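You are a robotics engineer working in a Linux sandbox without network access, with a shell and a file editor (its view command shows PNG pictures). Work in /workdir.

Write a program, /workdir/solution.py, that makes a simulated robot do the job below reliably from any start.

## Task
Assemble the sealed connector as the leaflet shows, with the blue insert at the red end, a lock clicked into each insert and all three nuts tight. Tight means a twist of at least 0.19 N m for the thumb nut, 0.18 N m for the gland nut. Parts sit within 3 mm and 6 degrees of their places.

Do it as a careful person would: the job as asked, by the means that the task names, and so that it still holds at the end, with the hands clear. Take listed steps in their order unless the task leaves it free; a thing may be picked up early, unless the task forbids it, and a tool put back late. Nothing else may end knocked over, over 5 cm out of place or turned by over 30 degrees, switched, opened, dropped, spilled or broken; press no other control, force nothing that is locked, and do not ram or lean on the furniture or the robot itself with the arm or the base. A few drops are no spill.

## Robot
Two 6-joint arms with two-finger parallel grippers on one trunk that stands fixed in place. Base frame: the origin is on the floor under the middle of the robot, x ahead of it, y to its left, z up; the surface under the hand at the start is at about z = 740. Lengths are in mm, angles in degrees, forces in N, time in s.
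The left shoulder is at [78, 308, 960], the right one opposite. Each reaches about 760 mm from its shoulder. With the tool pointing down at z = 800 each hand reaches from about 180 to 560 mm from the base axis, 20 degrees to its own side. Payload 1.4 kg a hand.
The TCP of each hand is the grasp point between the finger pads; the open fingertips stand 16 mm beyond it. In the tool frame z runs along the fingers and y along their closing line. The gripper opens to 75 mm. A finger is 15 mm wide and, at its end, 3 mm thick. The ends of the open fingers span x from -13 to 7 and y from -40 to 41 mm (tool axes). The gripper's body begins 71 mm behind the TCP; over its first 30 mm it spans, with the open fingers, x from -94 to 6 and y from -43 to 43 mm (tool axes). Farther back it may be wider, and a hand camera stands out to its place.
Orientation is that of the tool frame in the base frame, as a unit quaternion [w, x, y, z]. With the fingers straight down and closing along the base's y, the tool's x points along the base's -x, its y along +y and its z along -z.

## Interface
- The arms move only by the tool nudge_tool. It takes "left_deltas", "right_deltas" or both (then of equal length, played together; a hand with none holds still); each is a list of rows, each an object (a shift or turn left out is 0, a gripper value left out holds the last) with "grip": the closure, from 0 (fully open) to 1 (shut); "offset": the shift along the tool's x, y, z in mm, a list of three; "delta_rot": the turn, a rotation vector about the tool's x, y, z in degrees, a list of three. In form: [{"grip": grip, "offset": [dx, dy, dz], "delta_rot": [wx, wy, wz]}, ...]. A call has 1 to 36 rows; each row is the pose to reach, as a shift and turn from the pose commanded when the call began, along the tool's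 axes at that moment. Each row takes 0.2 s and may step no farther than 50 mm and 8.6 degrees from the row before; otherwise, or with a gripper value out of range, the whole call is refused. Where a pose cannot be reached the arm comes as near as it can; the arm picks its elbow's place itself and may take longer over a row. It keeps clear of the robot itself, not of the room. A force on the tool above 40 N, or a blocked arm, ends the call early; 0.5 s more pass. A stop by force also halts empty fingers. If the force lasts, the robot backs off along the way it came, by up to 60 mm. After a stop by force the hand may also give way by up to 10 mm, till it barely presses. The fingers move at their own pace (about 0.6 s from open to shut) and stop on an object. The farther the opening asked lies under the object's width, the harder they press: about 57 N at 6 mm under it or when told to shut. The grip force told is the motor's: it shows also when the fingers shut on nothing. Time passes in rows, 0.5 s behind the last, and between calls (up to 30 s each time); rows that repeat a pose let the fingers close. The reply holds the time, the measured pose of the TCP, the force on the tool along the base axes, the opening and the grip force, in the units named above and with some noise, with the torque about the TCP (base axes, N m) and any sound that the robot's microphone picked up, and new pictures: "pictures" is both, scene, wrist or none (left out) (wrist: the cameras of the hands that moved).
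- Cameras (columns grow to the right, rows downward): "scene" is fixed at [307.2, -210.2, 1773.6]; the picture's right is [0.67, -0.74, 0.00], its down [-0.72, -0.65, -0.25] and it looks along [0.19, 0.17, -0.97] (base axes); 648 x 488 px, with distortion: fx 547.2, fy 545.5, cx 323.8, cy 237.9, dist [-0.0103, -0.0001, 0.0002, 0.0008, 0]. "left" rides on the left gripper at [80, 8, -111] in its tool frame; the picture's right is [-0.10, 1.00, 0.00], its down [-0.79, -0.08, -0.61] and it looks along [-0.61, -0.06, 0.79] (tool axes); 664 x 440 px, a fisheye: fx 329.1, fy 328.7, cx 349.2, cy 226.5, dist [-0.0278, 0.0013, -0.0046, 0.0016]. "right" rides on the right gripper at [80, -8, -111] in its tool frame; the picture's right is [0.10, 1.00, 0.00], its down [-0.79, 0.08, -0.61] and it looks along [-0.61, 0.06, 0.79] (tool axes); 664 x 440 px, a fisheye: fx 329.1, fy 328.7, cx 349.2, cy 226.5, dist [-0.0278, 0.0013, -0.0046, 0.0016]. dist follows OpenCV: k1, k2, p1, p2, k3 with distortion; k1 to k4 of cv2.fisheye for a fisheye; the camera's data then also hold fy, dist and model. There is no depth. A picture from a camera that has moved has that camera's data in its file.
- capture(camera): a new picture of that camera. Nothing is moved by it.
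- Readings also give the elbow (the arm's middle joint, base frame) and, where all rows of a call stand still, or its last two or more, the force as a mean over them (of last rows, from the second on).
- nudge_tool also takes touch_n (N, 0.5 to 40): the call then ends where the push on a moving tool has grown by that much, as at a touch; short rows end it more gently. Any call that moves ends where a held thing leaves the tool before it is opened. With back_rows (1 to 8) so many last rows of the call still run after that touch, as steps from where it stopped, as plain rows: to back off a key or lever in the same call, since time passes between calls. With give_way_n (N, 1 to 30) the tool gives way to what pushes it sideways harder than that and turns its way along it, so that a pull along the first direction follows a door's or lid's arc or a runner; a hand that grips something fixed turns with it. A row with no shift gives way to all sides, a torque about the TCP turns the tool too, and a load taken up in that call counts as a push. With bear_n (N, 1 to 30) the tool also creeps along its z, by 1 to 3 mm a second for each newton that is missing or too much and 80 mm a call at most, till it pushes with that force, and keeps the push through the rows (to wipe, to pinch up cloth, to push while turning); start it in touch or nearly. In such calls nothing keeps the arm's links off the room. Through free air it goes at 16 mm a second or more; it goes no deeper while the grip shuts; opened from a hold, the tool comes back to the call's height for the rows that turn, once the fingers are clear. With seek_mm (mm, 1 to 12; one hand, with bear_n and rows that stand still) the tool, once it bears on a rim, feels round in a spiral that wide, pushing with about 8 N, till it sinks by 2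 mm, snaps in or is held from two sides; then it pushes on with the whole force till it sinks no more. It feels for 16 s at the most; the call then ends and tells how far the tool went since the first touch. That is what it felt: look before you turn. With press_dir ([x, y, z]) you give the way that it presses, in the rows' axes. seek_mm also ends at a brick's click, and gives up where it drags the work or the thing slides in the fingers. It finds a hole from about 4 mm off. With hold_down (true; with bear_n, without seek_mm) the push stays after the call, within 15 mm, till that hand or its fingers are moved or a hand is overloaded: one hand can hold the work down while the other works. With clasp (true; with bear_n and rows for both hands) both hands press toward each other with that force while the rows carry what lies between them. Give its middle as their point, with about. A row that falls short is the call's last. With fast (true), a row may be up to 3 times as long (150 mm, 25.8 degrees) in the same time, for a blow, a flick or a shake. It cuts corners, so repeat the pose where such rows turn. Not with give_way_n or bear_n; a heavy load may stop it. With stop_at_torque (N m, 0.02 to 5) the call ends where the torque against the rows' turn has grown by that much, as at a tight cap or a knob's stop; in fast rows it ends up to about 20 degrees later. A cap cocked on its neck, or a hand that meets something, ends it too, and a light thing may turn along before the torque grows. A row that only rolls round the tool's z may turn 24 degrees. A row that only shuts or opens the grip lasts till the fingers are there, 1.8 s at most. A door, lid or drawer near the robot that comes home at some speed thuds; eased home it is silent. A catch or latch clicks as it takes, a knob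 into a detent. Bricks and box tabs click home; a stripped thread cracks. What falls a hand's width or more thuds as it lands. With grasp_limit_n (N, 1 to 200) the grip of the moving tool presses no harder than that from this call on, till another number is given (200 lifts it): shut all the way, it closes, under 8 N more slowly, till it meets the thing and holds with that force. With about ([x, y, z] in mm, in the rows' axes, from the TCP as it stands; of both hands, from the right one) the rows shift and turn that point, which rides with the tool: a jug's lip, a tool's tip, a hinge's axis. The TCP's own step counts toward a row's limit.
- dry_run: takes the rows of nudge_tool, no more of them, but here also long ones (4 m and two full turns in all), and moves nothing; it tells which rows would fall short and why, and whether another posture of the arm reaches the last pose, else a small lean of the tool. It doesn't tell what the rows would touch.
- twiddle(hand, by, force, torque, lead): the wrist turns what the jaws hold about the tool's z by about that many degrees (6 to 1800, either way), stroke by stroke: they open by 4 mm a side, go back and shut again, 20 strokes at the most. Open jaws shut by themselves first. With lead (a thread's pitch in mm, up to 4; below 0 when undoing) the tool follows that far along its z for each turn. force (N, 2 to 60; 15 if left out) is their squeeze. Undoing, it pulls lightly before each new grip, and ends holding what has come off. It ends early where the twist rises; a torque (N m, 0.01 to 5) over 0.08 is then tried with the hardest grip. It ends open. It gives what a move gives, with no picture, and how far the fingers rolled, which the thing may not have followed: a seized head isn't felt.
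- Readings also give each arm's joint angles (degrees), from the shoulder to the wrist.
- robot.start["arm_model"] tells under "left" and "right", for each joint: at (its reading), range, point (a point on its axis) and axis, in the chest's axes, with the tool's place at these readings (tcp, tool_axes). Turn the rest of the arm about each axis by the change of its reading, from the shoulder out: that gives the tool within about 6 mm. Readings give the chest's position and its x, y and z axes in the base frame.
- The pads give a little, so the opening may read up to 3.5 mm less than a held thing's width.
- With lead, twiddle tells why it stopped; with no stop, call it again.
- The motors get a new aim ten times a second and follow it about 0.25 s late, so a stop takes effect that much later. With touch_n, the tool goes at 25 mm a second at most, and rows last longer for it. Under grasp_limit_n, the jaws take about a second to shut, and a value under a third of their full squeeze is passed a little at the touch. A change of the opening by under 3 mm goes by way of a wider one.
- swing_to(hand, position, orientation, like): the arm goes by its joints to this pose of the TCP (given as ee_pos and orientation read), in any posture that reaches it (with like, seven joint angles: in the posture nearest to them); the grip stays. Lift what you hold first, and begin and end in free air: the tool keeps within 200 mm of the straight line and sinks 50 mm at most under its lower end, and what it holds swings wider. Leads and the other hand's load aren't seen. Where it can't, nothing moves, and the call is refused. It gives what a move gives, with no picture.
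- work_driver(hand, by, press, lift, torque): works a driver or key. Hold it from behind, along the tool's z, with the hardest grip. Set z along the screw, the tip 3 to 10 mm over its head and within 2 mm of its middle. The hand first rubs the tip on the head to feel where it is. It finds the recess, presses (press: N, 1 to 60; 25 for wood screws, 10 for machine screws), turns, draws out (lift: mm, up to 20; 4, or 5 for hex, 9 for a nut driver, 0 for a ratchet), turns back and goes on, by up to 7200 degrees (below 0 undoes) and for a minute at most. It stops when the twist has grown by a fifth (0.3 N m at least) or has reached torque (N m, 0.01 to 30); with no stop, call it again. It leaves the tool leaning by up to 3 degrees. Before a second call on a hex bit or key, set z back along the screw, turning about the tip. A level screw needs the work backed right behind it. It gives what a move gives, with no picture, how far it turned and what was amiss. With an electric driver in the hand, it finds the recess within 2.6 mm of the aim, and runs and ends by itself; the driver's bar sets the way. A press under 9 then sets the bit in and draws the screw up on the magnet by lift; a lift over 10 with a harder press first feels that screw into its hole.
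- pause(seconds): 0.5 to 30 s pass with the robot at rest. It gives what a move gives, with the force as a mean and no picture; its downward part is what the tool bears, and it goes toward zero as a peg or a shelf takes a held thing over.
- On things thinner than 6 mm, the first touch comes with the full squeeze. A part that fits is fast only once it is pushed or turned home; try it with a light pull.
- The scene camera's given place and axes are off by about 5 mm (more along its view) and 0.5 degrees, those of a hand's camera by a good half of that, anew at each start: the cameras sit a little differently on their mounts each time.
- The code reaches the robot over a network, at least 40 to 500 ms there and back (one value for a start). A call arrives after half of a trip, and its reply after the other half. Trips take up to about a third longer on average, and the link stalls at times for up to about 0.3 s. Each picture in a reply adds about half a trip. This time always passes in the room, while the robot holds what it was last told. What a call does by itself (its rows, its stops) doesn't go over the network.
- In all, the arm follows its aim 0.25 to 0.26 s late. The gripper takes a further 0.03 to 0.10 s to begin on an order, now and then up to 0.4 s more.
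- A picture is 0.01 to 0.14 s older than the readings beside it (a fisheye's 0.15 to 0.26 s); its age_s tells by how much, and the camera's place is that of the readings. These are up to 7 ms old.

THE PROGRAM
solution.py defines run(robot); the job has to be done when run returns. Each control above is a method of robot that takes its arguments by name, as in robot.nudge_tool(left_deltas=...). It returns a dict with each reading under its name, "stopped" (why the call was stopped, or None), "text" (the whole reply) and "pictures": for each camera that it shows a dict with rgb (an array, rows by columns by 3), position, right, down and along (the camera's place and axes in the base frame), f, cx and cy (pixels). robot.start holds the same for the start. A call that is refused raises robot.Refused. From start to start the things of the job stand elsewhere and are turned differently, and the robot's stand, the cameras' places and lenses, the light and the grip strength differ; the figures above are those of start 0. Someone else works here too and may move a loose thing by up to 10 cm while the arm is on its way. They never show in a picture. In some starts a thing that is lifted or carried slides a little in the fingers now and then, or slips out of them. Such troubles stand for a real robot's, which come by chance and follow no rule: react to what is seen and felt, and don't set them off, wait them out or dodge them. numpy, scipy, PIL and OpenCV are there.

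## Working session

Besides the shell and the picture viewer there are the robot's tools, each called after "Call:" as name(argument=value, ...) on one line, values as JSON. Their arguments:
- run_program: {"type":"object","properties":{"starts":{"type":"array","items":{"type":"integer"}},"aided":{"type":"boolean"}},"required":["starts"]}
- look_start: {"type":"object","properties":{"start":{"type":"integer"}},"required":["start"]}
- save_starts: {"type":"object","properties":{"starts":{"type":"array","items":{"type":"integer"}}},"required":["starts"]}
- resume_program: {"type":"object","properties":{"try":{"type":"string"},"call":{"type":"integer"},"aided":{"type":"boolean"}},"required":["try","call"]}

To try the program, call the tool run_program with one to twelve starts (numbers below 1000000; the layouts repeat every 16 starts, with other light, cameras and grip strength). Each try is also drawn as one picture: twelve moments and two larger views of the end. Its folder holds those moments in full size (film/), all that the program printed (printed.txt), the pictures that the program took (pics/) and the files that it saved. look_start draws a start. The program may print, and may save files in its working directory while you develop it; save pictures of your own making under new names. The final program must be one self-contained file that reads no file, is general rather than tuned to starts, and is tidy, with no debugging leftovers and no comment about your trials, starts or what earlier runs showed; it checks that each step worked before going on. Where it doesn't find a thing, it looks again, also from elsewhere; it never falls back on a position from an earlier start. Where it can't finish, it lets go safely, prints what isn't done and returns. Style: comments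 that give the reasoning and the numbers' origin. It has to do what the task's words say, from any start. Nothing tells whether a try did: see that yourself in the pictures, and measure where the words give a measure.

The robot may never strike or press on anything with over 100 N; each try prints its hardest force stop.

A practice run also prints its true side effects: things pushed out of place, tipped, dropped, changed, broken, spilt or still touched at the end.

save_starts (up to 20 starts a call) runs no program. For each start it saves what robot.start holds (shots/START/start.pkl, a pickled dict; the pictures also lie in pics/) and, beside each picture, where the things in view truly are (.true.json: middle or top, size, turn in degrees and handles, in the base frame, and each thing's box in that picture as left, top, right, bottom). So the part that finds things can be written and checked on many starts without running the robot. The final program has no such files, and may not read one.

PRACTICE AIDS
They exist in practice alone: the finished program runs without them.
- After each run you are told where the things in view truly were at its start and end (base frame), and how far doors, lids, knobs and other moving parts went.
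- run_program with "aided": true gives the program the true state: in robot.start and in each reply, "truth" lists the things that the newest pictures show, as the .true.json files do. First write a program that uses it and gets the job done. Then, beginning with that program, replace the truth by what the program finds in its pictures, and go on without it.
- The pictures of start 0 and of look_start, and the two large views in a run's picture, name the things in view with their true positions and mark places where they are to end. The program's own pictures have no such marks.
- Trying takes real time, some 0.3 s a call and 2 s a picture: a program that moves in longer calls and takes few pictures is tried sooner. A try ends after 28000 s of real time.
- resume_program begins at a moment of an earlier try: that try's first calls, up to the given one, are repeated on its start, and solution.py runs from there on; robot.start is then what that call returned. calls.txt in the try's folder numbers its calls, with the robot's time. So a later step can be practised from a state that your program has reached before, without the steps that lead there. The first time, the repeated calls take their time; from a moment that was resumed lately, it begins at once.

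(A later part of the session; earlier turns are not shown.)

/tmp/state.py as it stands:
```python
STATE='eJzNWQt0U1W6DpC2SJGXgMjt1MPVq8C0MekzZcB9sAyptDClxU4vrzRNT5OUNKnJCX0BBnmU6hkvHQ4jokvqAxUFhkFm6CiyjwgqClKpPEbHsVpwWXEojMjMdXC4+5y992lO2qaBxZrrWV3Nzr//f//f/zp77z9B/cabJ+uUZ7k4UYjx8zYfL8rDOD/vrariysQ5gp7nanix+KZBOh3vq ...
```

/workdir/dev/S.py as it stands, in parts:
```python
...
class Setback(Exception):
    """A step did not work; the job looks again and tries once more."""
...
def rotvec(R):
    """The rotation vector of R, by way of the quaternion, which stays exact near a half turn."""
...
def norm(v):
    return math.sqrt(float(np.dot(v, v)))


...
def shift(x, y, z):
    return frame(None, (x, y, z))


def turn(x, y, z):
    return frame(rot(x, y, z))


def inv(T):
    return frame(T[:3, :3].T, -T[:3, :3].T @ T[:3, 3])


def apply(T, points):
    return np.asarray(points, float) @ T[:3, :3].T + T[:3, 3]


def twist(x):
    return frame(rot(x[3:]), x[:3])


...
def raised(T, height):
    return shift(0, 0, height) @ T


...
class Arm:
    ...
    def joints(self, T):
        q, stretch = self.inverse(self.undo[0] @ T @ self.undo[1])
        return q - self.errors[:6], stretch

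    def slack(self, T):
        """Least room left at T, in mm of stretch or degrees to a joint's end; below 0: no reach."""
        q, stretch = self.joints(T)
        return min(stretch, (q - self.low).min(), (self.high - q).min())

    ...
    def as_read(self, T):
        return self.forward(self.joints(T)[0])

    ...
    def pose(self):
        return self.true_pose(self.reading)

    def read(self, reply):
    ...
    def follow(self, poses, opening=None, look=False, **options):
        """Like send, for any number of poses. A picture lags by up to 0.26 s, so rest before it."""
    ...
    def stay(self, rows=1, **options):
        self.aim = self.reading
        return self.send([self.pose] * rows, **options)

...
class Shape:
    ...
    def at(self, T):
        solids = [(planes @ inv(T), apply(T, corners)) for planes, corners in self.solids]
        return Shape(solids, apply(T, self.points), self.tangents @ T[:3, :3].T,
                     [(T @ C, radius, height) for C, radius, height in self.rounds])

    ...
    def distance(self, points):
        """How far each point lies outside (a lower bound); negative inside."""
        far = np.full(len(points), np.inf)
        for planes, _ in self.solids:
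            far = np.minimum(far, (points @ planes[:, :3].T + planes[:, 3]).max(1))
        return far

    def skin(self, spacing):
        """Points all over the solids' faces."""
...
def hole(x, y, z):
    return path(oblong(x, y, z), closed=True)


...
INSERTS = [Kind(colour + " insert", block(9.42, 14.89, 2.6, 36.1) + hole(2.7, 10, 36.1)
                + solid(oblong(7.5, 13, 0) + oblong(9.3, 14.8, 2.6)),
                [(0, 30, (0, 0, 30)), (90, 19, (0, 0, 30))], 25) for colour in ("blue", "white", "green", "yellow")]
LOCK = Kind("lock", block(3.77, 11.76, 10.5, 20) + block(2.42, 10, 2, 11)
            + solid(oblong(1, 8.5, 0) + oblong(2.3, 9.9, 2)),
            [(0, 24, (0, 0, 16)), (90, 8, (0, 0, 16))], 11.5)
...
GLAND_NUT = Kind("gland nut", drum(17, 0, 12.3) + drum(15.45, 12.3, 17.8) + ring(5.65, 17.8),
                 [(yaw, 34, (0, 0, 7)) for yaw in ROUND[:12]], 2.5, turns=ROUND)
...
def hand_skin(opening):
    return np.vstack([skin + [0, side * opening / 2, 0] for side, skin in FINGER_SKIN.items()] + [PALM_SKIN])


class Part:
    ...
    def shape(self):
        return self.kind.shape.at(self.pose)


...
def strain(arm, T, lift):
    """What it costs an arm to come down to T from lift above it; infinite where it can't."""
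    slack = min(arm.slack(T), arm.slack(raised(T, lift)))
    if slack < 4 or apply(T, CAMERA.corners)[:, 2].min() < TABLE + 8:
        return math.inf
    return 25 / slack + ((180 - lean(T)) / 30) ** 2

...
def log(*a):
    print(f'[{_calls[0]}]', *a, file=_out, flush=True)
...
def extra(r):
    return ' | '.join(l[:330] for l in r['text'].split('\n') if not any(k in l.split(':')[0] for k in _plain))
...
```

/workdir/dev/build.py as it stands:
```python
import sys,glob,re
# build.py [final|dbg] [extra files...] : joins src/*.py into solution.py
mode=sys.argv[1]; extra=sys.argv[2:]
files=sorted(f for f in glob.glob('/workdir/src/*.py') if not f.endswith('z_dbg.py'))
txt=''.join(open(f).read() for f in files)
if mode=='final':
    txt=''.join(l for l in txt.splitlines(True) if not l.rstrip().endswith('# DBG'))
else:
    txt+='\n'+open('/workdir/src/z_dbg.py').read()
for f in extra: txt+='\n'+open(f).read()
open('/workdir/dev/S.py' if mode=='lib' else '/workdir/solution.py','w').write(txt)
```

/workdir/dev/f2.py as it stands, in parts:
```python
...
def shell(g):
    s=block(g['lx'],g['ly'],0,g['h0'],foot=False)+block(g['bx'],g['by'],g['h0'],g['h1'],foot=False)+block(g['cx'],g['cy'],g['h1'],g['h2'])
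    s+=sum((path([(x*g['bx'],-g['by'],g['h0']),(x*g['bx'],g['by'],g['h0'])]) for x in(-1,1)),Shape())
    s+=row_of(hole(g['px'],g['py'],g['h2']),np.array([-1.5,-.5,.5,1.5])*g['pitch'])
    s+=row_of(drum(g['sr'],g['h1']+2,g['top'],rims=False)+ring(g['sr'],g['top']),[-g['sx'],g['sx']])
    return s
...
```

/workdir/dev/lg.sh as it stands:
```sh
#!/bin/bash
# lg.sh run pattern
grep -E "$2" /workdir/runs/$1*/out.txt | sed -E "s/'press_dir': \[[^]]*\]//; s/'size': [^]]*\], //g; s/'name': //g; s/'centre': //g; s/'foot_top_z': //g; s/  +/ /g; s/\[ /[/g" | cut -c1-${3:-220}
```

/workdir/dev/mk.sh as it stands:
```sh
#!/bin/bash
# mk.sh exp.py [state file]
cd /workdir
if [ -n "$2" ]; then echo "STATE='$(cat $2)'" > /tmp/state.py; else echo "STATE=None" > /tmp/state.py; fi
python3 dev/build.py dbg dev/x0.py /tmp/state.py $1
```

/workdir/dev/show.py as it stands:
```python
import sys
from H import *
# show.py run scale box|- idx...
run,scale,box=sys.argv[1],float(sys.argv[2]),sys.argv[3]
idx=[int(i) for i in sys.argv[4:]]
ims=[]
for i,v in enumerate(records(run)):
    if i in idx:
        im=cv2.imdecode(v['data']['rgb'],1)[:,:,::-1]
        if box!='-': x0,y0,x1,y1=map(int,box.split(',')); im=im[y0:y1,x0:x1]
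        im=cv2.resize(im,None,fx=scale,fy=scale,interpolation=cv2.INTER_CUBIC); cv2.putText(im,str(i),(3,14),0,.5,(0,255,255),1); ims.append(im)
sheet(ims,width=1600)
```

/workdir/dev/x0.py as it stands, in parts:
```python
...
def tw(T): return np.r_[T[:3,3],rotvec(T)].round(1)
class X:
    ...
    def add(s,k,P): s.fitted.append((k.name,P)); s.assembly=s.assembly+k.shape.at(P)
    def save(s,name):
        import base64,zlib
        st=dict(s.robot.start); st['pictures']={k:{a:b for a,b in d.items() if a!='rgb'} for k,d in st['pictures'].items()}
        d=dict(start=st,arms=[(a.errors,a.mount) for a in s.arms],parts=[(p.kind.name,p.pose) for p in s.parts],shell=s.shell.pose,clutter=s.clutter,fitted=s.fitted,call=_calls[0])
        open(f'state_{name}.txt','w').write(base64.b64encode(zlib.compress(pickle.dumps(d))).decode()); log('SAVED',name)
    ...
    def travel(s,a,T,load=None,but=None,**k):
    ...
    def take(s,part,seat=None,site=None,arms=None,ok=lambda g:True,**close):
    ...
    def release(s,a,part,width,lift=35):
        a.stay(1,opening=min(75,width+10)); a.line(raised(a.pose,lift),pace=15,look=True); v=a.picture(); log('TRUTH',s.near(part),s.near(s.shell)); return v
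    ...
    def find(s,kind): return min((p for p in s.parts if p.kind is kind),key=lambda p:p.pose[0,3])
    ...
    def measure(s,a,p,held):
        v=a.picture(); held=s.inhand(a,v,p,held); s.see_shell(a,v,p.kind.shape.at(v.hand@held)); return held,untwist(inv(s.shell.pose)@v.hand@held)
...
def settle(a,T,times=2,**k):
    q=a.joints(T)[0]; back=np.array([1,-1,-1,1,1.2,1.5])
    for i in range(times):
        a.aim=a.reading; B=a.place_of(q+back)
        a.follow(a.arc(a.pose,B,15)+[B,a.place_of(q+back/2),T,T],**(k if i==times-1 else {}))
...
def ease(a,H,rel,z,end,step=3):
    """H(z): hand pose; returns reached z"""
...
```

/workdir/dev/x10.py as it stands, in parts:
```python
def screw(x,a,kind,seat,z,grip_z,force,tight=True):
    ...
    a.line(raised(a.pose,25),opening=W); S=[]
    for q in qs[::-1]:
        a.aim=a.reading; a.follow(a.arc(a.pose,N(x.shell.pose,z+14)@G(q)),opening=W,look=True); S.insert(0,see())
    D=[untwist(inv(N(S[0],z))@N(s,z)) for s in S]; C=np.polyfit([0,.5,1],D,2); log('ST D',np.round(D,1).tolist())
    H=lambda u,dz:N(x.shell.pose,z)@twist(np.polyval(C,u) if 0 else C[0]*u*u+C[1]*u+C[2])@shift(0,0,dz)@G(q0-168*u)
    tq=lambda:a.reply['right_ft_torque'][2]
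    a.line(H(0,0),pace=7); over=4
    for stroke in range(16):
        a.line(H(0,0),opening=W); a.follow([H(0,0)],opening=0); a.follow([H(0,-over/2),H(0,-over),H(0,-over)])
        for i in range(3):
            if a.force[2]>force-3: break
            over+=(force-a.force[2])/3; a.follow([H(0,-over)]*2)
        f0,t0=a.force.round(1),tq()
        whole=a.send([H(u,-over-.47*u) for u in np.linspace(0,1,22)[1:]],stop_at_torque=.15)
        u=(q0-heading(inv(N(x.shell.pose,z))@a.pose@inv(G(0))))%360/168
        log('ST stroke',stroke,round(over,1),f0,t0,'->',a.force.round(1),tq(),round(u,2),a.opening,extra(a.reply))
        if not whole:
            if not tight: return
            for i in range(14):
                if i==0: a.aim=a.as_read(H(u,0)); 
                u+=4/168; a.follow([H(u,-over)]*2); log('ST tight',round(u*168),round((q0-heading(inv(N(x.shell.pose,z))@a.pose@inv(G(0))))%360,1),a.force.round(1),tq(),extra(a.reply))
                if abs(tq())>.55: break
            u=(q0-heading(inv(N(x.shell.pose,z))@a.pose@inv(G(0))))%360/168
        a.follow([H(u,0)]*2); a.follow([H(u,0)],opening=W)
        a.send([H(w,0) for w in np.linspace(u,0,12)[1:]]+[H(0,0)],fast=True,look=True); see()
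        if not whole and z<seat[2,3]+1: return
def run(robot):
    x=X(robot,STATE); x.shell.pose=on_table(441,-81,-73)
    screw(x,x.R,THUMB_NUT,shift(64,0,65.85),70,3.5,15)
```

```bash
cd /workdir; dev/lg.sh 019 'ST' 230; tail -5 runs/019*/printed.txt
```

```text
[83] ST rolls [(array([27., 43., 80., 58., 91., -81.]), 30), (array([22., 53., 62., 67., 91., -2.]), 21), (array([16., 44., 78., 60., 91., 76.]), 28)]
[86] ST see 0.73 286 [439.2 -77.5 742.2 0. 0.7 -72.3] 0.82 [-0.1 -0.5 68.6] (26.0, 810.0) ([440.0, -81.0], -73.0)
[87] ST see 0.77 605 [437.5 -79. 741.8 -0.4 0.4 -72.1] 0.81 [-0.2 -0.2 68.9] (26.0, 810.0) ([440.0, -81.0], -73.0)
[88] ST see 0.79 343 [441.5 -80.1 742.2 -0.6 0.3 -72. ] 0.88 [0. -0.8 69.7] (26.0, 810.0) ([440.0, -81.0], -73.0)
[88] ST D [[0.0, 0.0, 0.0, 0.0, 0.0, 0.0], [-2.1, -3.7, -0.6, 0.1, 0.2, -0.1], [-2.4, -1.9, -0.8, 0.2, 0.7, -0.3]]
[95] ST stroke 0 7.8 [0.5 2.5 15.1] 0.01 -> [0.9 -1.4 12.1] 0.05 1.0 24.4 
[98] ST see 0.8 324 [441.7 -80.1 742.2 -0.6 0.2 -71.9] 0.83 [0.1 -0.9 69.1] (-141.0, 810.0) ([440.0, -81.0], -73.0)
[104] ST stroke 1 10.4 [-0.5 2.2 12.1] -0.03 -> [1.9 -0.9 13.4] 0.01 1.0 23.2 
[107] ST see 0.82 329 [443.6 -83. 742.2 -0.6 0.2 -71.8] 0.87 [-0. -0.7 68.7] (54.0, 809.0) ([441.0, -83.0], -73.0)
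[111] ST stroke 2 10.4 [-0.6 1.3 13.2] 0.0 -> [2.2 -2. 16.1] 0.02 1.0 24.0 
[114] ST see 0.82 326 [444.5 -83.4 742.2 -0.6 0.2 -71.3] 0.82 [0.1 -0.8 68.4] (-116.0, 809.0) ([442.0, -84.0], -72.0)
[118] ST stroke 3 10.4 [0.6 0.7 13.7] -0.06 -> [0.9 -1.4 13.2] 0.08 1.0 24.8 
[121] ST see 0.8 329 [445.4 -85.2 742.6 -0.6 0.1 -71.1] 0.82 [0. -0.8 67.9] (77.0, 808.0) ([443.0, -86.0], -72.0)
[125] ST stroke 4 10.4 [-2.6 3.4 14.6] -0.04 -> [2.6 -0.7 16. ] 0.03 1.0 24.0 
[128] ST see 0.76 323 [445.7 -84.8 742.3 -0.6 0.1 -70.6] 0.82 [0. -0.8 67.5] (-90.0, 808.0) ([444.0, -86.0], -72.0)
[132] ST stroke 5 10.4 [0.1 1.1 13.6] 0.05 -> [0.9 -1.2 14. ] 0.04 1.0 23.2 
[135] ST see 0.78 326 [447.6 -86.5 742.3 -0.6 0.2 -70.1] 0.83 [0. -0.8 66.8] (101.0, 807.0) ([446.0, -87.0], -71.0)
[139] ST stroke 6 10.4 [1.5 2.2 14.4] -0.02 -> [-1.3 -2.2 13. ] 0.04 1.0 24.0 
[142] ST see 0.78 325 [448.2 -86.3 741.7 -0.6 0.1 -69.9] 0.88 [0. -0.8 66.4] (-68.0, 807.0) ([446.0, -87.0], -71.0)
[146] ST stroke 7 10.4 [0.6 1.6 14.2] -0.03 -> [1. 1.8 2. ] -0.05 0.25 24.8 stopped in row 7 (right hand): the torque grew by the amount asked; the commanded pose is now the measured one
[147] ST tight 47 44.9 [1.7 0. 13. ] 0.03 
[148] ST tight 51 48.8 [0.3 2.1 13.2] 0.17 
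[149] ST tight 55 52.4 [3.6 1.8 15.8] 0.15 
[150] ST tight 59 56.1 [0.9 0.5 14.9] 0.31 
[151] ST tight 63 59.9 [0.3 1.1 13.9] 0.26 
[152] ST tight 67 63.8 [1.3 1. 14. ] 0.29 
[153] ST tight 71 67.9 [3.5 0.3 16. ] 0.3 
[154] ST tight 75 71.9 [0.1 -0.4 14.3] 0.33 
[155] ST tight 79 75.4 [0.8 -0.6 15.1] 0.35 
[156] ST tight 83 79.3 [0.9 -1.7 14.1] 0.37 
[157] ST tight 87 83.1 [2.9 -0.6 15.6] 0.36 
[158] ST tight 91 87.5 [0.3 -1.2 14.5] 0.33 
[159] ST tight 95 91.4 [0.4 -1.7 12.4] 0.35 
[160] ST tight 99 95.7 [0.6 -1. 14.4] 0.36 
[163] ST see 0.29 324 [445.4 -93. 741.3 -1.1 0.6 -72.1] 0.8 [-0.3 -0. 68.5] (-161.0, 807.0) ([466.0, -90.0], -93.0)
[167] ST stroke 8 10.4 [0.3 2.5 13.5] -0.02 -> [-0.3 0.8 1. ] -0.06 0.0 24.8 stopped in row 2 (right hand): the torque grew by the amount asked; the commanded pose is now the measured one
[168] ST tight 5 2.4 [-0.6 1.5 15.8] 0.24 
[169] ST tight 9 5.7 [1.9 1.2 16.3] 0.18 
[170] ST tight 13 9.6 [-1.7 -1.3 14.3] 0.44 
[171] ST tight 17 13.4 [0.7 1.1 14.2] 0.21 
[172] ST tight 21 17.4 [0.7 -0.3 12.2] 0.32 
[173] ST tight 25 21.7 [0.5 -1.7 13.5] 0.24 
[174] ST tight 29 25.3 [2.8 -0.1 14.8] 0.21 
[175] ST tight 33 29.5 [4.1 -0.2 14.5] 0.2 
[176] ST tight 37 33.7 [1.2 -1.4 12.5] 0.2 
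[177] ST tight 41 37.2 [2. -1.9 13.1] 0.23 
[178] ST tight 45 41.1 [2.2 -1.7 13.6] 0.24 
[179] ST tight 49 45.3 [0.2 -2. 11.2] 0.27 
[180] ST tight 53 49.2 [3.5 -1.1 13.3] 0.31 
[181] ST tight 57 53.2 [5.3 -0.5 14. ] 0.2 
[184] ST see 0.17 319 [449. -86.2 739.7 -1.2 0.6 -73.3] 0.08 [-0.1 0.1 69.6] (148.0, 807.0) ([510.0, -127.0], -141.0)
[190] ST stroke 9 15.0 [0.9 2.4 12.2] -0.01 -> [0.6 0.7 11.3] 0.01 1.0 0.0 
[193] ST see 0.15 346 [443. -92.6 739.5 -1.1 1. -72.4] 0.06 [0.1 -0.1 68. ] (156.0, 807.0) ([521.0, -136.0], -133.0)
[198] ST stroke 10 16.0 [-0.2 2.8 14.7] 0.01 -> [1.2 1.7 5. ] 0.02 1.0 0.0 
[201] ST see 0.16 311 [452.5 -81.2 738.1 -1.2 0.9 -73.5] 0.06 [-0. -0. 69.1] (157.0, 807.0) ([528.0, -132.0], -132.0)
[208] ST stroke 11 30.6 [-1.4 -0.5 0.6] -0.03 -> [1.4 3.7 2. ] 0.05 1.0 0.0 
[211] ST see 0.12 332 [451.3 -91.5 738.4 -1.3 0.8 -71.4] 0.0 [-0. 0. 69.3] (168.0, 807.0) ([532.0, -142.0], -127.0)
[218] ST stroke 12 44.9 [0.4 0. 0. ] -0.01 -> [0.2 2. 2.7] 0.06 1.0 0.0 
[221] ST see 0.08 329 [460.7 -85.2 741.3 -1.5 0.6 -68.3] 0.04 [0. 0. 68.9] (179.0, 807.0) ([541.0, -160.0], -121.0)
[228] ST stroke 13 59.1 [0. -0.2 -0.1] -0.04 -> [0.7 0.1 -0.6] -0.05 0.56 0.0 stopped in row 13 (right hand): the torque grew by the amount asked; the commanded pose is now the measured one
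           ~~~~~~~~~~~~^^
Refused: row 1 steps farther than a row can; nothing moved
```

```bash
cd /workdir; python3 - <<'EOF'
s=open('dev/x10.py').read()
s=s[:s.index('def run(')]
s=s.replace("if not whole and z<seat[2,3]+1: return","if not whole: return")
s=s.replace("if i==0: a.aim=a.as_read(H(u,0)); ","if i==0:\n                    a.aim=a.reading; a.follow([H(u,-over)]*2)\n                    while a.force[2]<26: over+=2; a.follow([H(u,-over)]*2)")
s=s.replace("u+=4/168","u+=5/168").replace("if abs(tq())>.55: break","if abs(tq())>.75: break")
s=s.replace("a.follow([H(0,0)],opening=0);","a.follow([H(0,0)],opening=0); assert a.opening>15;")
s+='''
def nut(x,p,seat,top,end):
    a,held,t=x.take(p,seat,arms=[x.R],ok=lambda g:g.pitch==0)
    H=lambda z,ox=0,oy=0:x.shell.pose@shift(ox,oy,z-seat[2,3])@seat@yaw@inv(held)
    best=[]
    for q in range(0,360,10):
        yaw=turn(0,0,q); best.append((abs(a.joints(H(top))[0][5]+80)+1000*(a.slack(H(top+20))<3),q))
    yaw=turn(0,0,min(best)[1]); log('ST yaw',min(best))
    def show(tag,new=False):
        nonlocal held
        h,e=x.measure(a,p,held); Q=inv(shift(*seat[:2,3],0))@twist(e)@inv(yaw); log('ST',tag,tw(Q),a.force.round(1),tw(x.shell.pose),extra(a.reply))
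        if new: held=h
    rel=lambda:inv(shift(*seat[:2,3],0))@inv(x.shell.pose)@a.pose@held@inv(yaw)
    x.travel(a,H(top+20),load=p.kind.shape.at(held),but=p,look=True); show('high',True)
    settle(a,H(top+4),look=True); show('above',True); settle(a,H(top+4),1)
    try: ease(a,H,rel,top+4,end)
    except Setback: pass
    show('on'); z=rel()[2,3]; x.save('gland')
    a.follow([H(z)]*2); a.stay(1,opening=p.kind.size[0]+14); return z
def run(robot):
    x=X(robot,STATE); seat=shift(0,0,66)
    z=nut(x,x.find(GLAND_NUT),seat,77.5,62)
    screw(x,x.R,GLAND_NUT,seat,z,3.5,15)
'''
open('dev/x11.py','w').write(s)
EOF
dev/mk.sh dev/x11.py runs/017_start7/state_hood.txt
```

```text
(no output)
```

Call:
resume_program(try="017_start7", call=83, aided=true)

```text
start 7: the program ran to its end; ended at 362 s after 98 calls; force stops 0; side effects: gland nut is still touched; picture: runs/020_start7/film.png
truly, at the start (base frame, mm): connector shell middle [480.0, -15.0, 780.0], turned -90.0 degrees; blue contact insert middle [559.0, 34.0, 758.0], turned -78.0 degrees; white contact insert middle [531.0, 121.0, 758.0], turned 69.0 degrees; green contact insert middle [554.0, 172.0, 758.0], turned 38.0 degrees; yellow contact insert middle [368.0, 108.0, 758.0], turned -13.0 degrees; gasket middle [294.0, -8.0, 749.0], turned 107.0 degrees; connector hood middle [553.0, -192.0, 768.0], turned -168.0 degrees; insert lock middle [290.0, 124.0, 750.0], turned 140.0 degrees; insert lock middle [440.0, 128.0, 750.0], turned 110.0 degrees; insert lock middle [440.0, 222.0, 757.0], turned 3.0 degrees; insert lock middle [630.0, 175.0, 750.0], turned -122.0 degrees; thumb nut middle [381.0, -155.0, 747.0], turned -85.0 degrees; thumb nut middle [305.0, -144.0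, 747.0], turned -140.0 degrees; gland nut middle [291.0, -241.0, 749.0], turned 149.0 degrees; gasket rest middle [353.0, -15.0, 746.0], turned -90.0 degrees; clothes peg middle [350.0, 430.0, 745.0], turned -10.0 degrees
truly, at the end (base frame, mm): connector shell middle [435.0, -83.0, 780.0], turned -97.0 degrees; blue contact insert middle [559.0, 34.0, 758.0], turned -78.0 degrees; white contact insert middle [531.0, 121.0, 758.0], turned 69.0 degrees; green contact insert middle [554.0, 172.0, 758.0], turned 38.0 degrees; yellow contact insert middle [368.0, 108.0, 758.0], turned -13.0 degrees; gasket middle [435.0, -83.0, 758.0], turned -97.0 degrees; connector hood middle [436.0, -82.0, 789.0], turned -97.0 degrees; insert lock middle [290.0, 124.0, 750.0], turned 140.0 degrees; insert lock middle [440.0, 128.0, 750.0], turned 110.0 degrees; insert lock middle [440.0, 222.0, 757.0], turned 3.0 degrees; insert lock middle [630.0, 175.0, 750.0], turned -122.0 degrees; thumb nut middle [381.0, -155.0, 747.0], turned -85.0 degrees; thumb nut middle [305.0, -144.0, 747.0], turned -140.0 degrees; gland nut middle [436.0, -82.0, 817.0], turned -107.0 degrees; gasket rest middle [353.0, -15.0, 746.0], turned -90.0 degrees; clothes peg middle [350.0, 430.0, 745.0], turned -10.0 degrees
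```

```bash
cd /workdir; dev/lg.sh 020 'ST|inhand' 170; tail -3 runs/020*/printed.txt
```

```text
[90] inhand 0.64 136 shift [0.1 -1.18 -0.71] [-0.2 1.4 0. ] y -0.13 [0.27 0.1 0.43 0.65 0.63 1. ]
[90] ST yaw (np.float64(1.902493702119287), 350)
[92] inhand 0.7 136 shift [0.18 -0.05 -0.31] [0.1 0.7 -0. ] y -0.18 [0.27 0.1 0.43 0.64 0.59 1. ]
[92] ST high [1.2 -0.1 96.8 -0.3 -0.8 -0.4] [-0.2 -0.2 -0.7] [444.8 -75.6 742.7 0.2 -0. -69.8] 
[94] inhand 0.69 135 shift [-0.02 0.04 0.01] [0.1 -0.1 -0. ] y -0.14 [0.28 0.1 0.44 0.66 0.61 1. ]
[94] ST above [-2.2 0.1 82.8 -0.2 -0.3 0.6] [-0.7 -0.4 -0.2] [445.8 -76.9 742.5 0.5 0.1 -70.1] 
[96] ST down 78.5 [-0.4 -0.7 77.3 0. -0.2 -0.3] [1. 0.5 1.2] 
[97] ST down 75.5 [0.1 -0.5 75. 0.1 -0.3 -0.3] [-1. 0. 0.2] 
[98] ST down 72.5 [0.1 -0. 71.1 0.2 -0.2 -0.1] [0.5 0.4 1.4] 
[99] ST down 69.5 [0.1 -0.1 70.4 0.2 -0.2 -0.1] [-0.2 1.8 5.8] 
[100] ST down 66.5 [-0.1 -0.3 69.6 -0. -0.4 -0.1] [-1.8 0.6 8. ] 
[101] ST wiggle 1 [-0. -0.4 69.5 -0.1 -0.2 0.1] [0.3 -0.2 8.6]
[102] ST wiggle 2 [-0.9 -0.2 69.1 -0.2 0.1 -0.5] [0.7 0.7 12.3]
[103] ST wiggle 3 [0.2 0.6 69.1 -0.3 0.3 -0.8] [0. 0.9 10. ]
[104] ST wiggle 4 [-0.8 0. 69.2 -0. 0.2 -0.4] [0.8 1.6 10.7]
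[105] inhand 0.7 137 shift [-0.11 -0.1 -0.52] [-0.1 0.4 0. ] y -0.24 [0.27 0.1 0.43 0.62 0.62 1. ]
[105] ST on [-0.1 0.2 71.7 0.5 -0.5 -0.7] [0.8 1.6 10.7] [444.6 -76.1 740.5 0.2 0.7 -69.8] 
[107] ST rolls [(array([35., 47., 73., 62., 90., -80.]), 26), (array([30., 58., 52., 71., 90., -1.]), 17), (array([24., 48., 71., 63., 90., 77.]), 25)]
[110] ST see 0.82 356 [443.1 -75.1 742.4 0.2 0.5 -70.4] 0.74 [0.1 0.2 70.3] (-83.0, 812.0) ([443.0, -78.0], -70.0)
[111] ST see 0.75 405 [441.5 -76.1 742.7 -0.1 0.8 -69.8] 0.68 [-0.3 0.1 70.9] (-83.0, 812.0) ([443.0, -78.0], -70.0)
[112] ST see 0.73 271 [445.3 -76.6 742.5 0.2 0.7 -70.1] 0.69 [-0.4 -0.1 71.4] (-83.0, 812.0) ([443.0, -78.0], -70.0)
[112] ST D [[0.0, 0.0, 0.0, 0.0, 0.0, 0.0], [-1.8, -3.1, 0.1, -0.3, -0.1, 0.3], [-2.4, -1.6, -0.1, 0.1, -0.2, -0.3]]
[119] ST stroke 0 8.7 [1. 1.2 13.1] -0.06 -> [2.8 0.3 10.3] 0.08 1.0 32.0 
[122] ST see 0.65 327 [444.1 -76.3 741.9 0. 0.8 -69.7] 0.66 [-0.2 -0. 71.1] (109.0, 811.0) ([443.0, -78.0], -70.0)
[127] ST stroke 1 9.9 [1.2 1.3 12.1] 0.02 -> [1.1 0.3 12.1] 0.03 1.0 32.8 
[130] ST see 0.6 323 [445.1 -76.1 742.2 0.8 1.1 -70.4] 0.57 [-0.8 0.3 70.9] (-59.0, 810.0) ([443.0, -78.0], -70.0)
[134] ST stroke 2 9.9 [1.3 2.2 16.6] -0.02 -> [2.8 -0.5 13.5] 0.02 1.0 32.8 
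[137] ST see 0.68 326 [444.8 -76.2 742.4 0.4 0.5 -69.9] 0.66 [-0.3 0.1 69.4] (133.0, 810.0) ([443.0, -78.0], -70.0)
[141] ST stroke 3 9.9 [1. 1.1 14.3] 0.0 -> [3.1 -2. 13.9] 0.04 1.0 32.0 
[144] ST see 0.79 325 [444.8 -76. 742.6 0.3 -0.1 -69.7] 0.76 [-0.1 0.2 68.3] (-36.0, 809.0) ([443.0, -78.0], -70.0)
[148] ST stroke 4 9.9 [-1.9 1.4 12.9] -0.04 -> [2.8 -1.1 15.2] -0.01 1.0 32.8 
[151] ST see 0.72 320 [444.6 -75.4 742.6 0.5 0.1 -70. ] 0.72 [-0.3 0.1 67.5] (156.0, 808.0) ([443.0, -78.0], -70.0)
[155] ST stroke 5 9.9 [-0.9 0.6 13. ] -0.02 -> [0.3 0.1 12.9] 0.05 1.0 32.0 
[158] ST see 0.69 324 [444.5 -76.3 741.8 -0.2 0.7 -70. ] 0.69 [-0.2 -0.1 67.2] (-11.0, 807.0) ([443.0, -78.0], -70.0)
[162] ST stroke 6 9.9 [-0.2 2.1 14.4] -0.02 -> [0.9 1.8 2.4] -0.19 0.32 32.4 stopped in row 9 (right hand): the torque grew by the amount asked; the commanded pose is now
[169] ST tight 59 56.2 [2.1 1.3 26.7] 0.24 
[170] ST tight 64 60.5 [1.1 0.7 25.6] 0.27 
[171] ST tight 69 65.6 [1.8 0.5 25.6] 0.21 
[172] ST tight 74 68.3 [-0.3 0.8 25.7] 0.68 
[173] ST tight 79 73.4 [-0.7 0.5 26. ] 0.69 
[174] ST tight 84 77.9 [-0.6 0.5 26.2] 0.69 
[175] ST tight 89 83.4 [-0.3 1.3 24.9] 0.69 
[176] ST tight 94 88.4 [-0.4 -0.9 24.9] 0.71 
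[177] ST tight 99 93.4 [0.1 -0.3 24. ] 0.65 
[178] ST tight 104 98.3 [1.9 0.9 25.1] 0.84 
[181] ST see 0.23 285 [438.4 -83. 740.8 0.6 1.2 -68.3] 0.3 [-0.1 0.2 68.2] (-107.0, 807.0) ([435.0, -83.0], -97.0)
```

```bash
cd /workdir; dev/lg.sh 020 '^\[(159|16[0-2]|16[6-9]|17[0-3]|17[89])\] r ' 130; python3 dev/show.py 020_start7 2.2 230,90,470,300 12 13
```

```text
[159] r 1 at [446.3 -75.7 829.7] err [0.8 0.9 1.2 -0.1 -0.3 0.2] F [-2.6 -1. 0.5] w 48.0 
[160] r 1 at [445.6 -75.6 829.5] err [0.1 1. 1. 0.2 -0.3 0.2] F [-0.7 -0.8 -0.2] w 32.4 
[161] r 3 at [445.3 -76.2 827.7] err [-0. 0.4 9.1 0. -0.3 0.2] F [-0.2 2.1 14.4] w 32.4 
[162] r 21 at [442.6 -77.8 829.3] err [-0.4 -2.9 11.3 0.6 0.3 114.1] F [0.9 1.8 2.4] w 32.4 {'stop_at_torque': 0.15} stopped in ro
[166] r 2 at [441.3 -77.9 825.8] err [-1.3 -1.8 13.1 -0.5 -0.2 -0.2] F [1.5 1.3 24. ] w 32.4 
[167] r 2 at [440.7 -78.2 825.1] err [-1.8 -2.1 14.4 -0.6 -0.1 -0.2] F [1.4 0.7 24.2] w 32.4 
[168] r 2 at [440.2 -78.6 824.2] err [-2.3 -2.5 15.4 -0.8 0.1 -0.2] F [0.1 1. 26.8] w 32.4 
[169] r 2 at [440.8 -80.4 824.1] err [-1.5 -4.3 15.3 -0.8 0.2 2.7] F [2.1 1.3 26.7] w 32.4 
[170] r 2 at [440.8 -80.5 824.1] err [-1.3 -4.4 15.3 -0.9 0. 3.4] F [1.1 0.7 25.6] w 32.4 
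[171] r 2 at [441.4 -80.3 824.6] err [-0.7 -4.2 15.9 -0.9 -0. 3.3] F [1.8 0.5 25.6] w 32.4 
[172] r 2 at [440.2 -81.1 824.9] err [-1.7 -5.1 16.2 -0.9 0.3 5.6] F [-0.3 0.8 25.7] w 32.4 
[173] r 2 at [438.2 -82.1 825.4] err [-3.6 -6.2 16.6 -1.1 0.7 5.5] F [-0.7 0.5 26. ] w 32.4 
[178] r 2 at [432.3 -82.6 825.4] err [-9.3 -6.9 16.7 -0.5 2.3 5.6] F [1.9 0.9 25.1] w 32.8 
[179] r 2 at [436.2 -78.6 829. ] err [-5.7 -2.8 0.4 -0.6 1.6 1. ] F [-2.4 -1.6 0.5] w 32.8 
```

View /tmp/a.png

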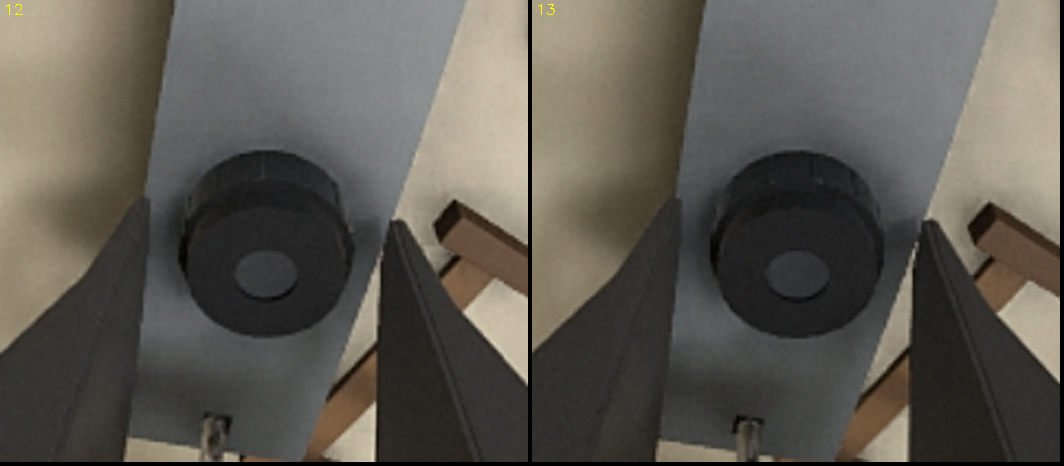

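```bash
cd /workdir; cat > dev/x12.py <<'EOF'
def give(a,F):
    out=a.pose[:3,3]-a.base; out[2]=0; r=norm(out); out/=r; tang=np.cross([0,0,1],out)
    return .6*out*(out@F)+2.5*(r/480)**2*tang*(tang@F)
def plug2(x,p,hole,hx,hy,nose,ty,tx,mx,my,dip,depth,force,arms,ok,trials):
    seat=raised(hole,-depth)
    a,held,t=x.take(p,seat,arms=arms,ok=ok); t=turn(0,0,t); E=np.eye(4)
    H=lambda Q:x.shell.pose@hole@E@Q@t@inv(held)
    def mk(sx,sy):
        c=np.array([sx*hx,sy*hy,nose])
        def P(ox,oy,z,kx,ky,fx=0,fy=0):
            R=x.shell.pose[:3,:3]; d=R.T@give(a,R@[sx*fx,sy*fy,0])
            return shift(*(d+[sx*(hx+ox),sy*(hy+oy),z]))@turn(-sy*tx*ky,0,0)@turn(0,sx*ty*kx,0)@shift(*-c)
        return P
    out=apply(inv(x.shell.pose),a.base); 
    opts=[(round(strain(a,H(mk(sx,sy)(0,0,0,1,1)),25)+.5*(sx*out[0]+sy*out[1])/norm(out)+99*(x.assembly.distance(apply(inv(x.shell.pose)@H(mk(sx,sy)(0,0,-dip,1,1)),np.vstack([hand_skin(a.opening+1),apply(held,p.kind.shape.skin(4)[p.kind.shape.skin(4)[:,2]>12])]))).min()<1),1),sx,sy) for sx in(1,-1) for sy in(1,-1)]; c,sx,sy=min(opts); P=mk(sx,sy); log('ST corner',opts)
    def rel():
        Q=inv(x.shell.pose@hole)@a.pose@held@inv(t); return f'{(apply(Q,[sx*hx,sy*hy,nose])-[sx*hx,sy*hy,0]).round(1)} {rotvec(Q).round(1)} {a.force.round(1)}'
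    zz=lambda:(inv(x.shell.pose@hole)@a.pose@held)[2,3]+nose
    x.travel(a,raised(H(P(-mx,-my,3,1,1)),15),load=p.kind.shape.at(held),but=p,look=True); held,_=x.measure(a,p,held)
    for off in trials:
        E=np.eye(4); settle(a,H(P(-mx,-my,5,1,1)),look=True); h,_=x.measure(a,p,held); held=h
        E=shift(off[0],off[1],0)@turn(0,0,off[2]); settle(a,H(P(-mx,-my,4,1,1)),1); L=[rel()]
        a.follow([H(P(-mx,-my,z,1,1)) for z in np.linspace(4,-dip,6)[1:]]); L.append(rel())
        a.follow([H(P(-mx+(mx+2)*u,-my,-dip,1,1,1.5*u)) for u in(.25,.5,.75,1,1)]+[H(P(2,-my,-dip,k,1,1.5)) for k in(.75,.5,.25,0,-.15,-.15)]); L.append(rel())
        a.follow([H(P(2-2*u,-my+(my+2)*u,-dip,0,1,1.5*(1-u),1.5*u)) for u in(.25,.5,.75,1,1)]+[H(P(0,2,-dip-(1-k),0,k,0,1.5)) for k in(.8,.6,.4,.2,0,-.15,-.15)]); L.append(rel())
        a.follow([H(P(0,1,-dip-1,0,0,0,.7)),H(P(0,0,-dip-1.5,0,0)),H(P(0,0,-dip-1.5,0,0))]); L.append(rel())
        good=zz()<-dip+1.2; log('ST',off,good,round(zz(),1),a.force.round(1)); log('DET',*L,sep_:='')
        if off is not trials[-1]: a.follow([H(P(0,0,z,0,0)) for z in(-3,0,4,8,12)])
    if not good: raise Setback('no')
    z=-dip-1.5
    while a.force[2]<force and z>-60:
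        z-=3; a.follow([H(P(0,0,z,0,0))]*2)
        if z<nose-depth+4: log('PUSH',z,rel(),extra(a.reply))
        if 'click' in extra(a.reply): break
    a.follow([H(P(0,0,zz(),0,0))]*2)
    x.release(a,p,a.opening,30); x.parts.remove(p); x.add(p.kind,seat)
TR=[(1.5,0,1.5),(-1.5,1.5,-1.5),(0,-1.5,1.5),(0,0,0)]
def run(robot):
    x=X(robot,STATE)
    plug2(x,x.find(INSERTS[3]),shift(36,0,26),9.42,14.89,2.6,12,9,3,3.5,5.5,20,8,[x.R],lambda g:g.width>=24 and abs(g.pitch)<=15,TR); x.save('one')
    plug2(x,x.find(LOCK),shift(36,0,42),2.42,10,2,18,9,2.7,3,3.5,10.5,30,[x.R],lambda g:g.width>=24 and abs(g.pitch)<=15,TR)
EOF
dev/mk.sh dev/x12.py runs/007_start7/state_shell.txt
```

```text
(no output)
```

Call:
resume_program(try="007_start7", call=22, aided=true)

```text
start 7: the program crashed; ended at 138 s after 40 calls; force stops 0; side effects: yellow insert is still touched; picture: runs/021_start7/film.png
truly, at the start (base frame, mm): connector shell middle [480.0, -15.0, 780.0], turned -90.0 degrees; blue contact insert middle [559.0, 34.0, 758.0], turned -78.0 degrees; white contact insert middle [531.0, 121.0, 758.0], turned 69.0 degrees; green contact insert middle [554.0, 172.0, 758.0], turned 38.0 degrees; yellow contact insert middle [368.0, 108.0, 758.0], turned -13.0 degrees; gasket middle [294.0, -8.0, 749.0], turned 107.0 degrees; connector hood middle [553.0, -192.0, 768.0], turned -168.0 degrees; insert lock middle [290.0, 124.0, 750.0], turned 140.0 degrees; insert lock middle [440.0, 128.0, 750.0], turned 110.0 degrees; insert lock middle [440.0, 222.0, 757.0], turned 3.0 degrees; insert lock middle [630.0, 175.0, 750.0], turned -122.0 degrees; thumb nut middle [381.0, -155.0, 747.0], turned -85.0 degrees; thumb nut middle [305.0, -144.0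, 747.0], turned -140.0 degrees; gland nut middle [291.0, -241.0, 749.0], turned 149.0 degrees; gasket rest middle [353.0, -15.0, 746.0], turned -90.0 degrees; clothes peg middle [350.0, 430.0, 745.0], turned -10.0 degrees
truly, at the end (base frame, mm): connector shell middle [444.0, -77.0, 780.0], turned -70.0 degrees; blue contact insert middle [559.0, 34.0, 758.0], turned -78.0 degrees; white contact insert middle [531.0, 121.0, 758.0], turned 69.0 degrees; green contact insert middle [554.0, 172.0, 758.0], turned 38.0 degrees; yellow contact insert middle [461.0, -109.0, 784.0], turned 110.0 degrees; gasket middle [294.0, -8.0, 749.0], turned 107.0 degrees; connector hood middle [553.0, -192.0, 768.0], turned -168.0 degrees; insert lock middle [290.0, 124.0, 750.0], turned 140.0 degrees; insert lock middle [440.0, 128.0, 750.0], turned 110.0 degrees; insert lock middle [440.0, 222.0, 757.0], turned 3.0 degrees; insert lock middle [630.0, 175.0, 750.0], turned -122.0 degrees; thumb nut middle [381.0, -155.0, 747.0], turned -85.0 degrees; thumb nut middle [305.0, -144.0, 747.0], turned -140.0 degrees; gland nut middle [291.0, -241.0, 749.0], turned 149.0 degrees; gasket rest middle [353.0, -15.0, 746.0], turned -90.0 degrees; clothes peg middle [350.0, 430.0, 745.0], turned -10.0 degrees
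Traceback (most recent call last):
  File "solution.py", line 1089, in run
    plug2(x,x.find(INSERTS[3]),shift(36,0,26),9.42,14.89,2.6,12,9,3,3.5,5.5,20,8,[x.R],lambda g:g.width>=24 and abs(g.pitch)<=15,TR); x.save('one')
    ~~~~~^^^^^^^^^^^^^^^^^^^^^^^^^^^^^^^^^^^^^^^^^^^^^^^^^^^^^^^^^^^^^^^^^^^^^^^^^^^^^^^^^^^^^^^^^^^^^^^^^^^^^^^^^^^^^^^^^^^^^^^^^^^
  File "solution.py", line 1078, in plug2
    if not good: raise Setback('no')
                 ^^^^^^^^^^^^^^^^^^^
<run_path>.Setback: no
```

```bash
cd /workdir; dev/lg.sh 021 'ST|TAKE|PUSH|TRUTH|DET' 330; tail -3 runs/021*/printed.txt
```

```text
[22] TAKE yellow insert right 3.1 15 30 180
[29] ST corner [(np.float64(4.0), 1, 1), (np.float64(2.4), 1, -1), (np.float64(3.3), -1, 1), (np.float64(1.1), -1, -1)]
[38] ST (1.5, 0, 1.5) False 1.5 [-1.3 0.5 17.5]
[38] DET [4.4 3.9 4.2] [9.1 -11.8 0.6] [-0.8 -1.6 0.4] [4.6 3.8 -0.7] [9. -12. 0.6] [-1. 1.4 9. ] [1.3 4.3 0.9] [9.3 0.7 1.2] [-2.2 -1.1 15.8] [2.6 4.6 1.5] [0.4 -0.7 1.6] [-0.6 0.2 14.9] [3.2 4.8 1.2] [0.9 -0.3 1.6] [-1.3 0.5 17.5] 
[46] ST (-1.5, 1.5, -1.5) False 1.2 [-1.9 -0.8 16.5]
[46] DET [0.2 6.2 3.3] [9.1 -12. -2.1] [0. 0.2 0.1] [1.2 5.6 -1.1] [8.8 -12.5 -2.2] [-3.6 -0.2 9.9] [-1.7 5.7 -1.4] [8.9 0.4 -1.7] [-0.8 -1.3 8.8] [-1.3 5.1 1.4] [0.1 -0.5 -1.4] [-1.3 -1. 14.4] [-1.4 5.5 0.9] [0.8 -0.3 -1.4] [-1.9 -0.8 16.5] 
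[54] ST (0, -1.5, 1.5) False 1.3 [-1.1 -0.1 14.4]
[54] DET [2.9 2.6 3.2] [9. -11.9 0.6] [-0.2 -0.3 -0.1] [3.2 1.7 -1. ] [8.8 -11.9 0.5] [-1.6 0.8 9.7] [-1. 2.3 -2. ] [8.9 0.8 1.3] [-0.4 -1. 9.3] [0.7 1.5 1.3] [-0.1 -0.1 1.4] [-0.6 -1.1 15.4] [0.5 1.8 1.2] [0.5 -0. 1.6] [-1.1 -0.1 14.4] 
[62] ST (0, 0, 0) False 1.4 [-1.3 -1. 14.7]
[62] DET [3.2 4.5 5. ] [9.3 -12. -1.1] [-0.3 0.2 0.3] [3.1 4.5 -0.6] [9.3 -12.3 -1. ] [-0.1 2.4 10.8] [-1.2 5. -1.9] [9.3 0.7 -0.2] [-1.3 -1.5 11. ] [0.6 4.2 1.4] [0.4 -0.2 -0.1] [0.2 0.3 16.9] [-0.7 4.3 1.2] [0.9 -0.1 0.1] [-1.3 -1. 14.7] 
    if not good: raise Setback('no')
                 ^^^^^^^^^^^^^^^^^^^
<run_path>.Setback: no
```

```bash
cd /workdir; python3 - <<'EOF'
s=open('dev/x12.py').read()
i=s.index("        a.follow([H(P(-mx,-my,z,1,1)) for z in np.linspace(4,-dip,6)[1:]])"); j=s.index("        good=zz()")
s=s[:i]+'''        a.follow([H(P(-mx,-my,z,1,1)) for z in np.linspace(4,-dip,5)[1:]]); L.append(rel())
        a.follow([H(P(-mx+(mx+7)*u,-my+(my+7)*u,-dip,1,1)) for u in np.r_[np.linspace(0,1,8)[1:],1]]); L.append(rel())
        a.follow([H(P(9-2*k,7,-dip-1+k,k,1)) for k in(.8,.6,.4,.2,0,-.12)]); L.append(rel())
        a.follow([H(P(7+2*k,9-2*k,-dip-2+k,-.1,k)) for k in(.8,.6,.4,.2,0,-.15,-.15)]); L.append(rel())
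        Q=inv(x.shell.pose@hole@E)@a.pose@held@inv(t); E=E@shift(Q[0,3],Q[1,3],0)
        a.follow([H(P(2,2,-dip-2,0,0)),H(P(0,0,-dip-3,0,0)),H(P(0,0,-dip-3,0,0))]); L.append(rel())
'''+s[j:]
s=s.replace("good=zz()<-dip+1.2","good=zz()<-dip-1").replace("z=-dip-1.5\n","z=-dip-3\n")
s=s.replace("12,9,3,3.5,5.5,20,8","16,12,2,2,4,20,8").replace("18,9,2.7,3,3.5,10.5,30","18,12,1.6,2,2.5,10.5,30")
s=s.replace("TR=[(1.5,0,1.5),(-1.5,1.5,-1.5),(0,-1.5,1.5),(0,0,0)]","TR=[(1,1,1),(-1,1,-1),(-1,-1,1),(1,-1,-1),(0,0,0)]")
open('dev/x12.py','w').write(s)
EOF
dev/mk.sh dev/x12.py runs/007_start7/state_shell.txt
```

```text
(no output)
```

Call:
resume_program(try="007_start7", call=22, aided=true)

```text
start 7: the program ran to its end; ended at 290 s after 126 calls; force stops 0; side effects: none; picture: runs/022_start7/film.png
truly, at the start (base frame, mm): connector shell middle [480.0, -15.0, 780.0], turned -90.0 degrees; blue contact insert middle [559.0, 34.0, 758.0], turned -78.0 degrees; white contact insert middle [531.0, 121.0, 758.0], turned 69.0 degrees; green contact insert middle [554.0, 172.0, 758.0], turned 38.0 degrees; yellow contact insert middle [368.0, 108.0, 758.0], turned -13.0 degrees; gasket middle [294.0, -8.0, 749.0], turned 107.0 degrees; connector hood middle [553.0, -192.0, 768.0], turned -168.0 degrees; insert lock middle [290.0, 124.0, 750.0], turned 140.0 degrees; insert lock middle [440.0, 128.0, 750.0], turned 110.0 degrees; insert lock middle [440.0, 222.0, 757.0], turned 3.0 degrees; insert lock middle [630.0, 175.0, 750.0], turned -122.0 degrees; thumb nut middle [381.0, -155.0, 747.0], turned -85.0 degrees; thumb nut middle [305.0, -144.0, 747.0], turned -140.0 degrees; gland nut middle [291.0, -241.0, 749.0], turned 149.0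 degrees; gasket rest middle [353.0, -15.0, 746.0], turned -90.0 degrees; clothes peg middle [350.0, 430.0, 745.0], turned -10.0 degrees
truly, at the end (base frame, mm): connector shell middle [412.0, -91.0, 780.0], turned -79.0 degrees; blue contact insert middle [559.0, 34.0, 758.0], turned -78.0 degrees; white contact insert middle [531.0, 121.0, 758.0], turned 69.0 degrees; green contact insert middle [554.0, 172.0, 758.0], turned 38.0 degrees; yellow contact insert middle [418.0, -126.0, 764.0], turned 101.0 degrees; gasket middle [294.0, -8.0, 749.0], turned 107.0 degrees; connector hood middle [553.0, -192.0, 768.0], turned -168.0 degrees; insert lock middle [418.0, -126.0, 782.0], turned 101.0 degrees; insert lock middle [440.0, 128.0, 750.0], turned 110.0 degrees; insert lock middle [440.0, 222.0, 757.0], turned 3.0 degrees; insert lock middle [630.0, 175.0, 750.0], turned -122.0 degrees; thumb nut middle [381.0, -155.0, 747.0], turned -85.0 degrees; thumb nut middle [305.0, -144.0, 747.0], turned -140.0 degrees; gland nut middle [291.0, -241.0, 749.0], turned 149.0 degrees; gasket rest middle [353.0, -15.0, 746.0], turned -90.0 degrees; clothes peg middle [350.0, 430.0, 745.0], turned -10.0 degrees
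```

```bash
cd /workdir; dev/lg.sh 022 'ST|TAKE|PUSH|TRUTH' 200; grep -A1 'False' runs/022*/out.txt | grep DET | head -4 | sed -E 's/  +/ /g; s/\[ /[/g'; tail -1 runs/022*/printed.txt
```

```text
[22] TAKE yellow insert right 3.1 15 30 180
[29] ST corner [(np.float64(inf), 1, 1), (np.float64(2.8), 1, -1), (np.float64(inf), -1, 1), (np.float64(1.1), -1, -1)]
[39] ST (1, 1, 1) True -7.3 [1.6 1.2 1. ]
[48] ST (-1, 1, -1) True -7.7 [-1.3 -0.7 0.2]
[57] ST (-1, -1, 1) True -8.1 [0. 0.4 -0.4]
[66] ST (1, -1, -1) True -8.1 [-0.8 0. 0.3]
[75] ST (0, 0, 0) True -6.7 [0. 0. 0.1]
[78] PUSH -16 [-4.8 -6.2 -14.1] [0.5 -0. -0.1] [0.8 -0.3 0.9] 
[79] PUSH -19 [-3.8 -5.7 -17.7] [0.4 0. -0.3] [0.7 0.9 0.8] 
[80] PUSH -22 [-4.3 -5.8 -18.8] [0.4 0. -0.3] [0.7 0.5 5.9] 
[81] PUSH -25 [-4.5 -6.1 -19.4] [0.3 0. -0.3] [-1.1 -0.6 11.8] 
[84] TRUTH {'yellow contact insert', [431.0, -101.0, 764.0], 'yaw': 106.0, 'tilt': 0, [746.0, 782.0]} {'connector shell', [422.0, -67.0, 780.0], 'yaw': -75.0, 'tilt': 0, [740.0, 821.0]}
[84] TAKE lock right 2.2 -5 24 180
[91] ST corner [(np.float64(2.4), 1, 1), (np.float64(2.0), 1, -1), (np.float64(inf), -1, 1), (np.float64(2.5), -1, -1)]
[100] ST (1, 1, 1) True -6.7 [-1.1 0.4 0. ]
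[109] ST (-1, 1, -1) True -4.6 [-1.2 0.2 -0.1]
[118] ST (-1, -1, 1) True -5.5 [-1. -0.7 -1.2]
[127] ST (1, -1, -1) True -5.5 [-1.2 0.5 0. ]
[136] ST (0, 0, 0) True -5.4 [-0.4 0. -0.1]
[137] PUSH -8.5 [3.6 -4.4 -7.9] [0.1 0. -0.2] [-1.2 0.1 0.8] 
[138] PUSH -11.5 [3.1 -4.4 -9.3] [0.2 0.4 -0.2] [0.3 -0.4 5. ] heard: snap
[139] PUSH -14.5 [2.6 -4.6 -10.1] [0.2 0.7 -0.2] [0.9 -0.7 8.1] 
[140] PUSH -17.5 [1.9 -5. -10.8] [0.1 0.9 -0.2] [0. -2.1 14.4] 
[141] PUSH -20.5 [1.9 -5. -11.5] [0.1 1.1 0. ] [1.5 -4.2 20.2] 
[142] PUSH -23.5 [1.8 -5. -12. ] [-0. 1.4 0. ] [-1.4 -5.1 24.1] 
[143] PUSH -26.5 [1.6 -6. -13.5] [-0.3 1.5 0. ] [-1.2 -5.8 27.2] 
[144] PUSH -29.5 [1.7 -8.2 -15.8] [-0.7 1.4 -0. ] [-0.7 -5.1 27.7] 
[145] PUSH -32.5 [1.5 -9. -17.3] [-0.9 1.4 -0. ] [-2.3 -8. 32.1] 
[148] TRUTH {'insert lock', [440.0, 128.0, 750.0], 'yaw': 110.0, 'tilt': 0, [740.0, 760.0]} {'connector shell', [412.0, -91.0, 780.0], 'yaw': -79.0, 'tilt': 0, [740.0, 821.0]}
```

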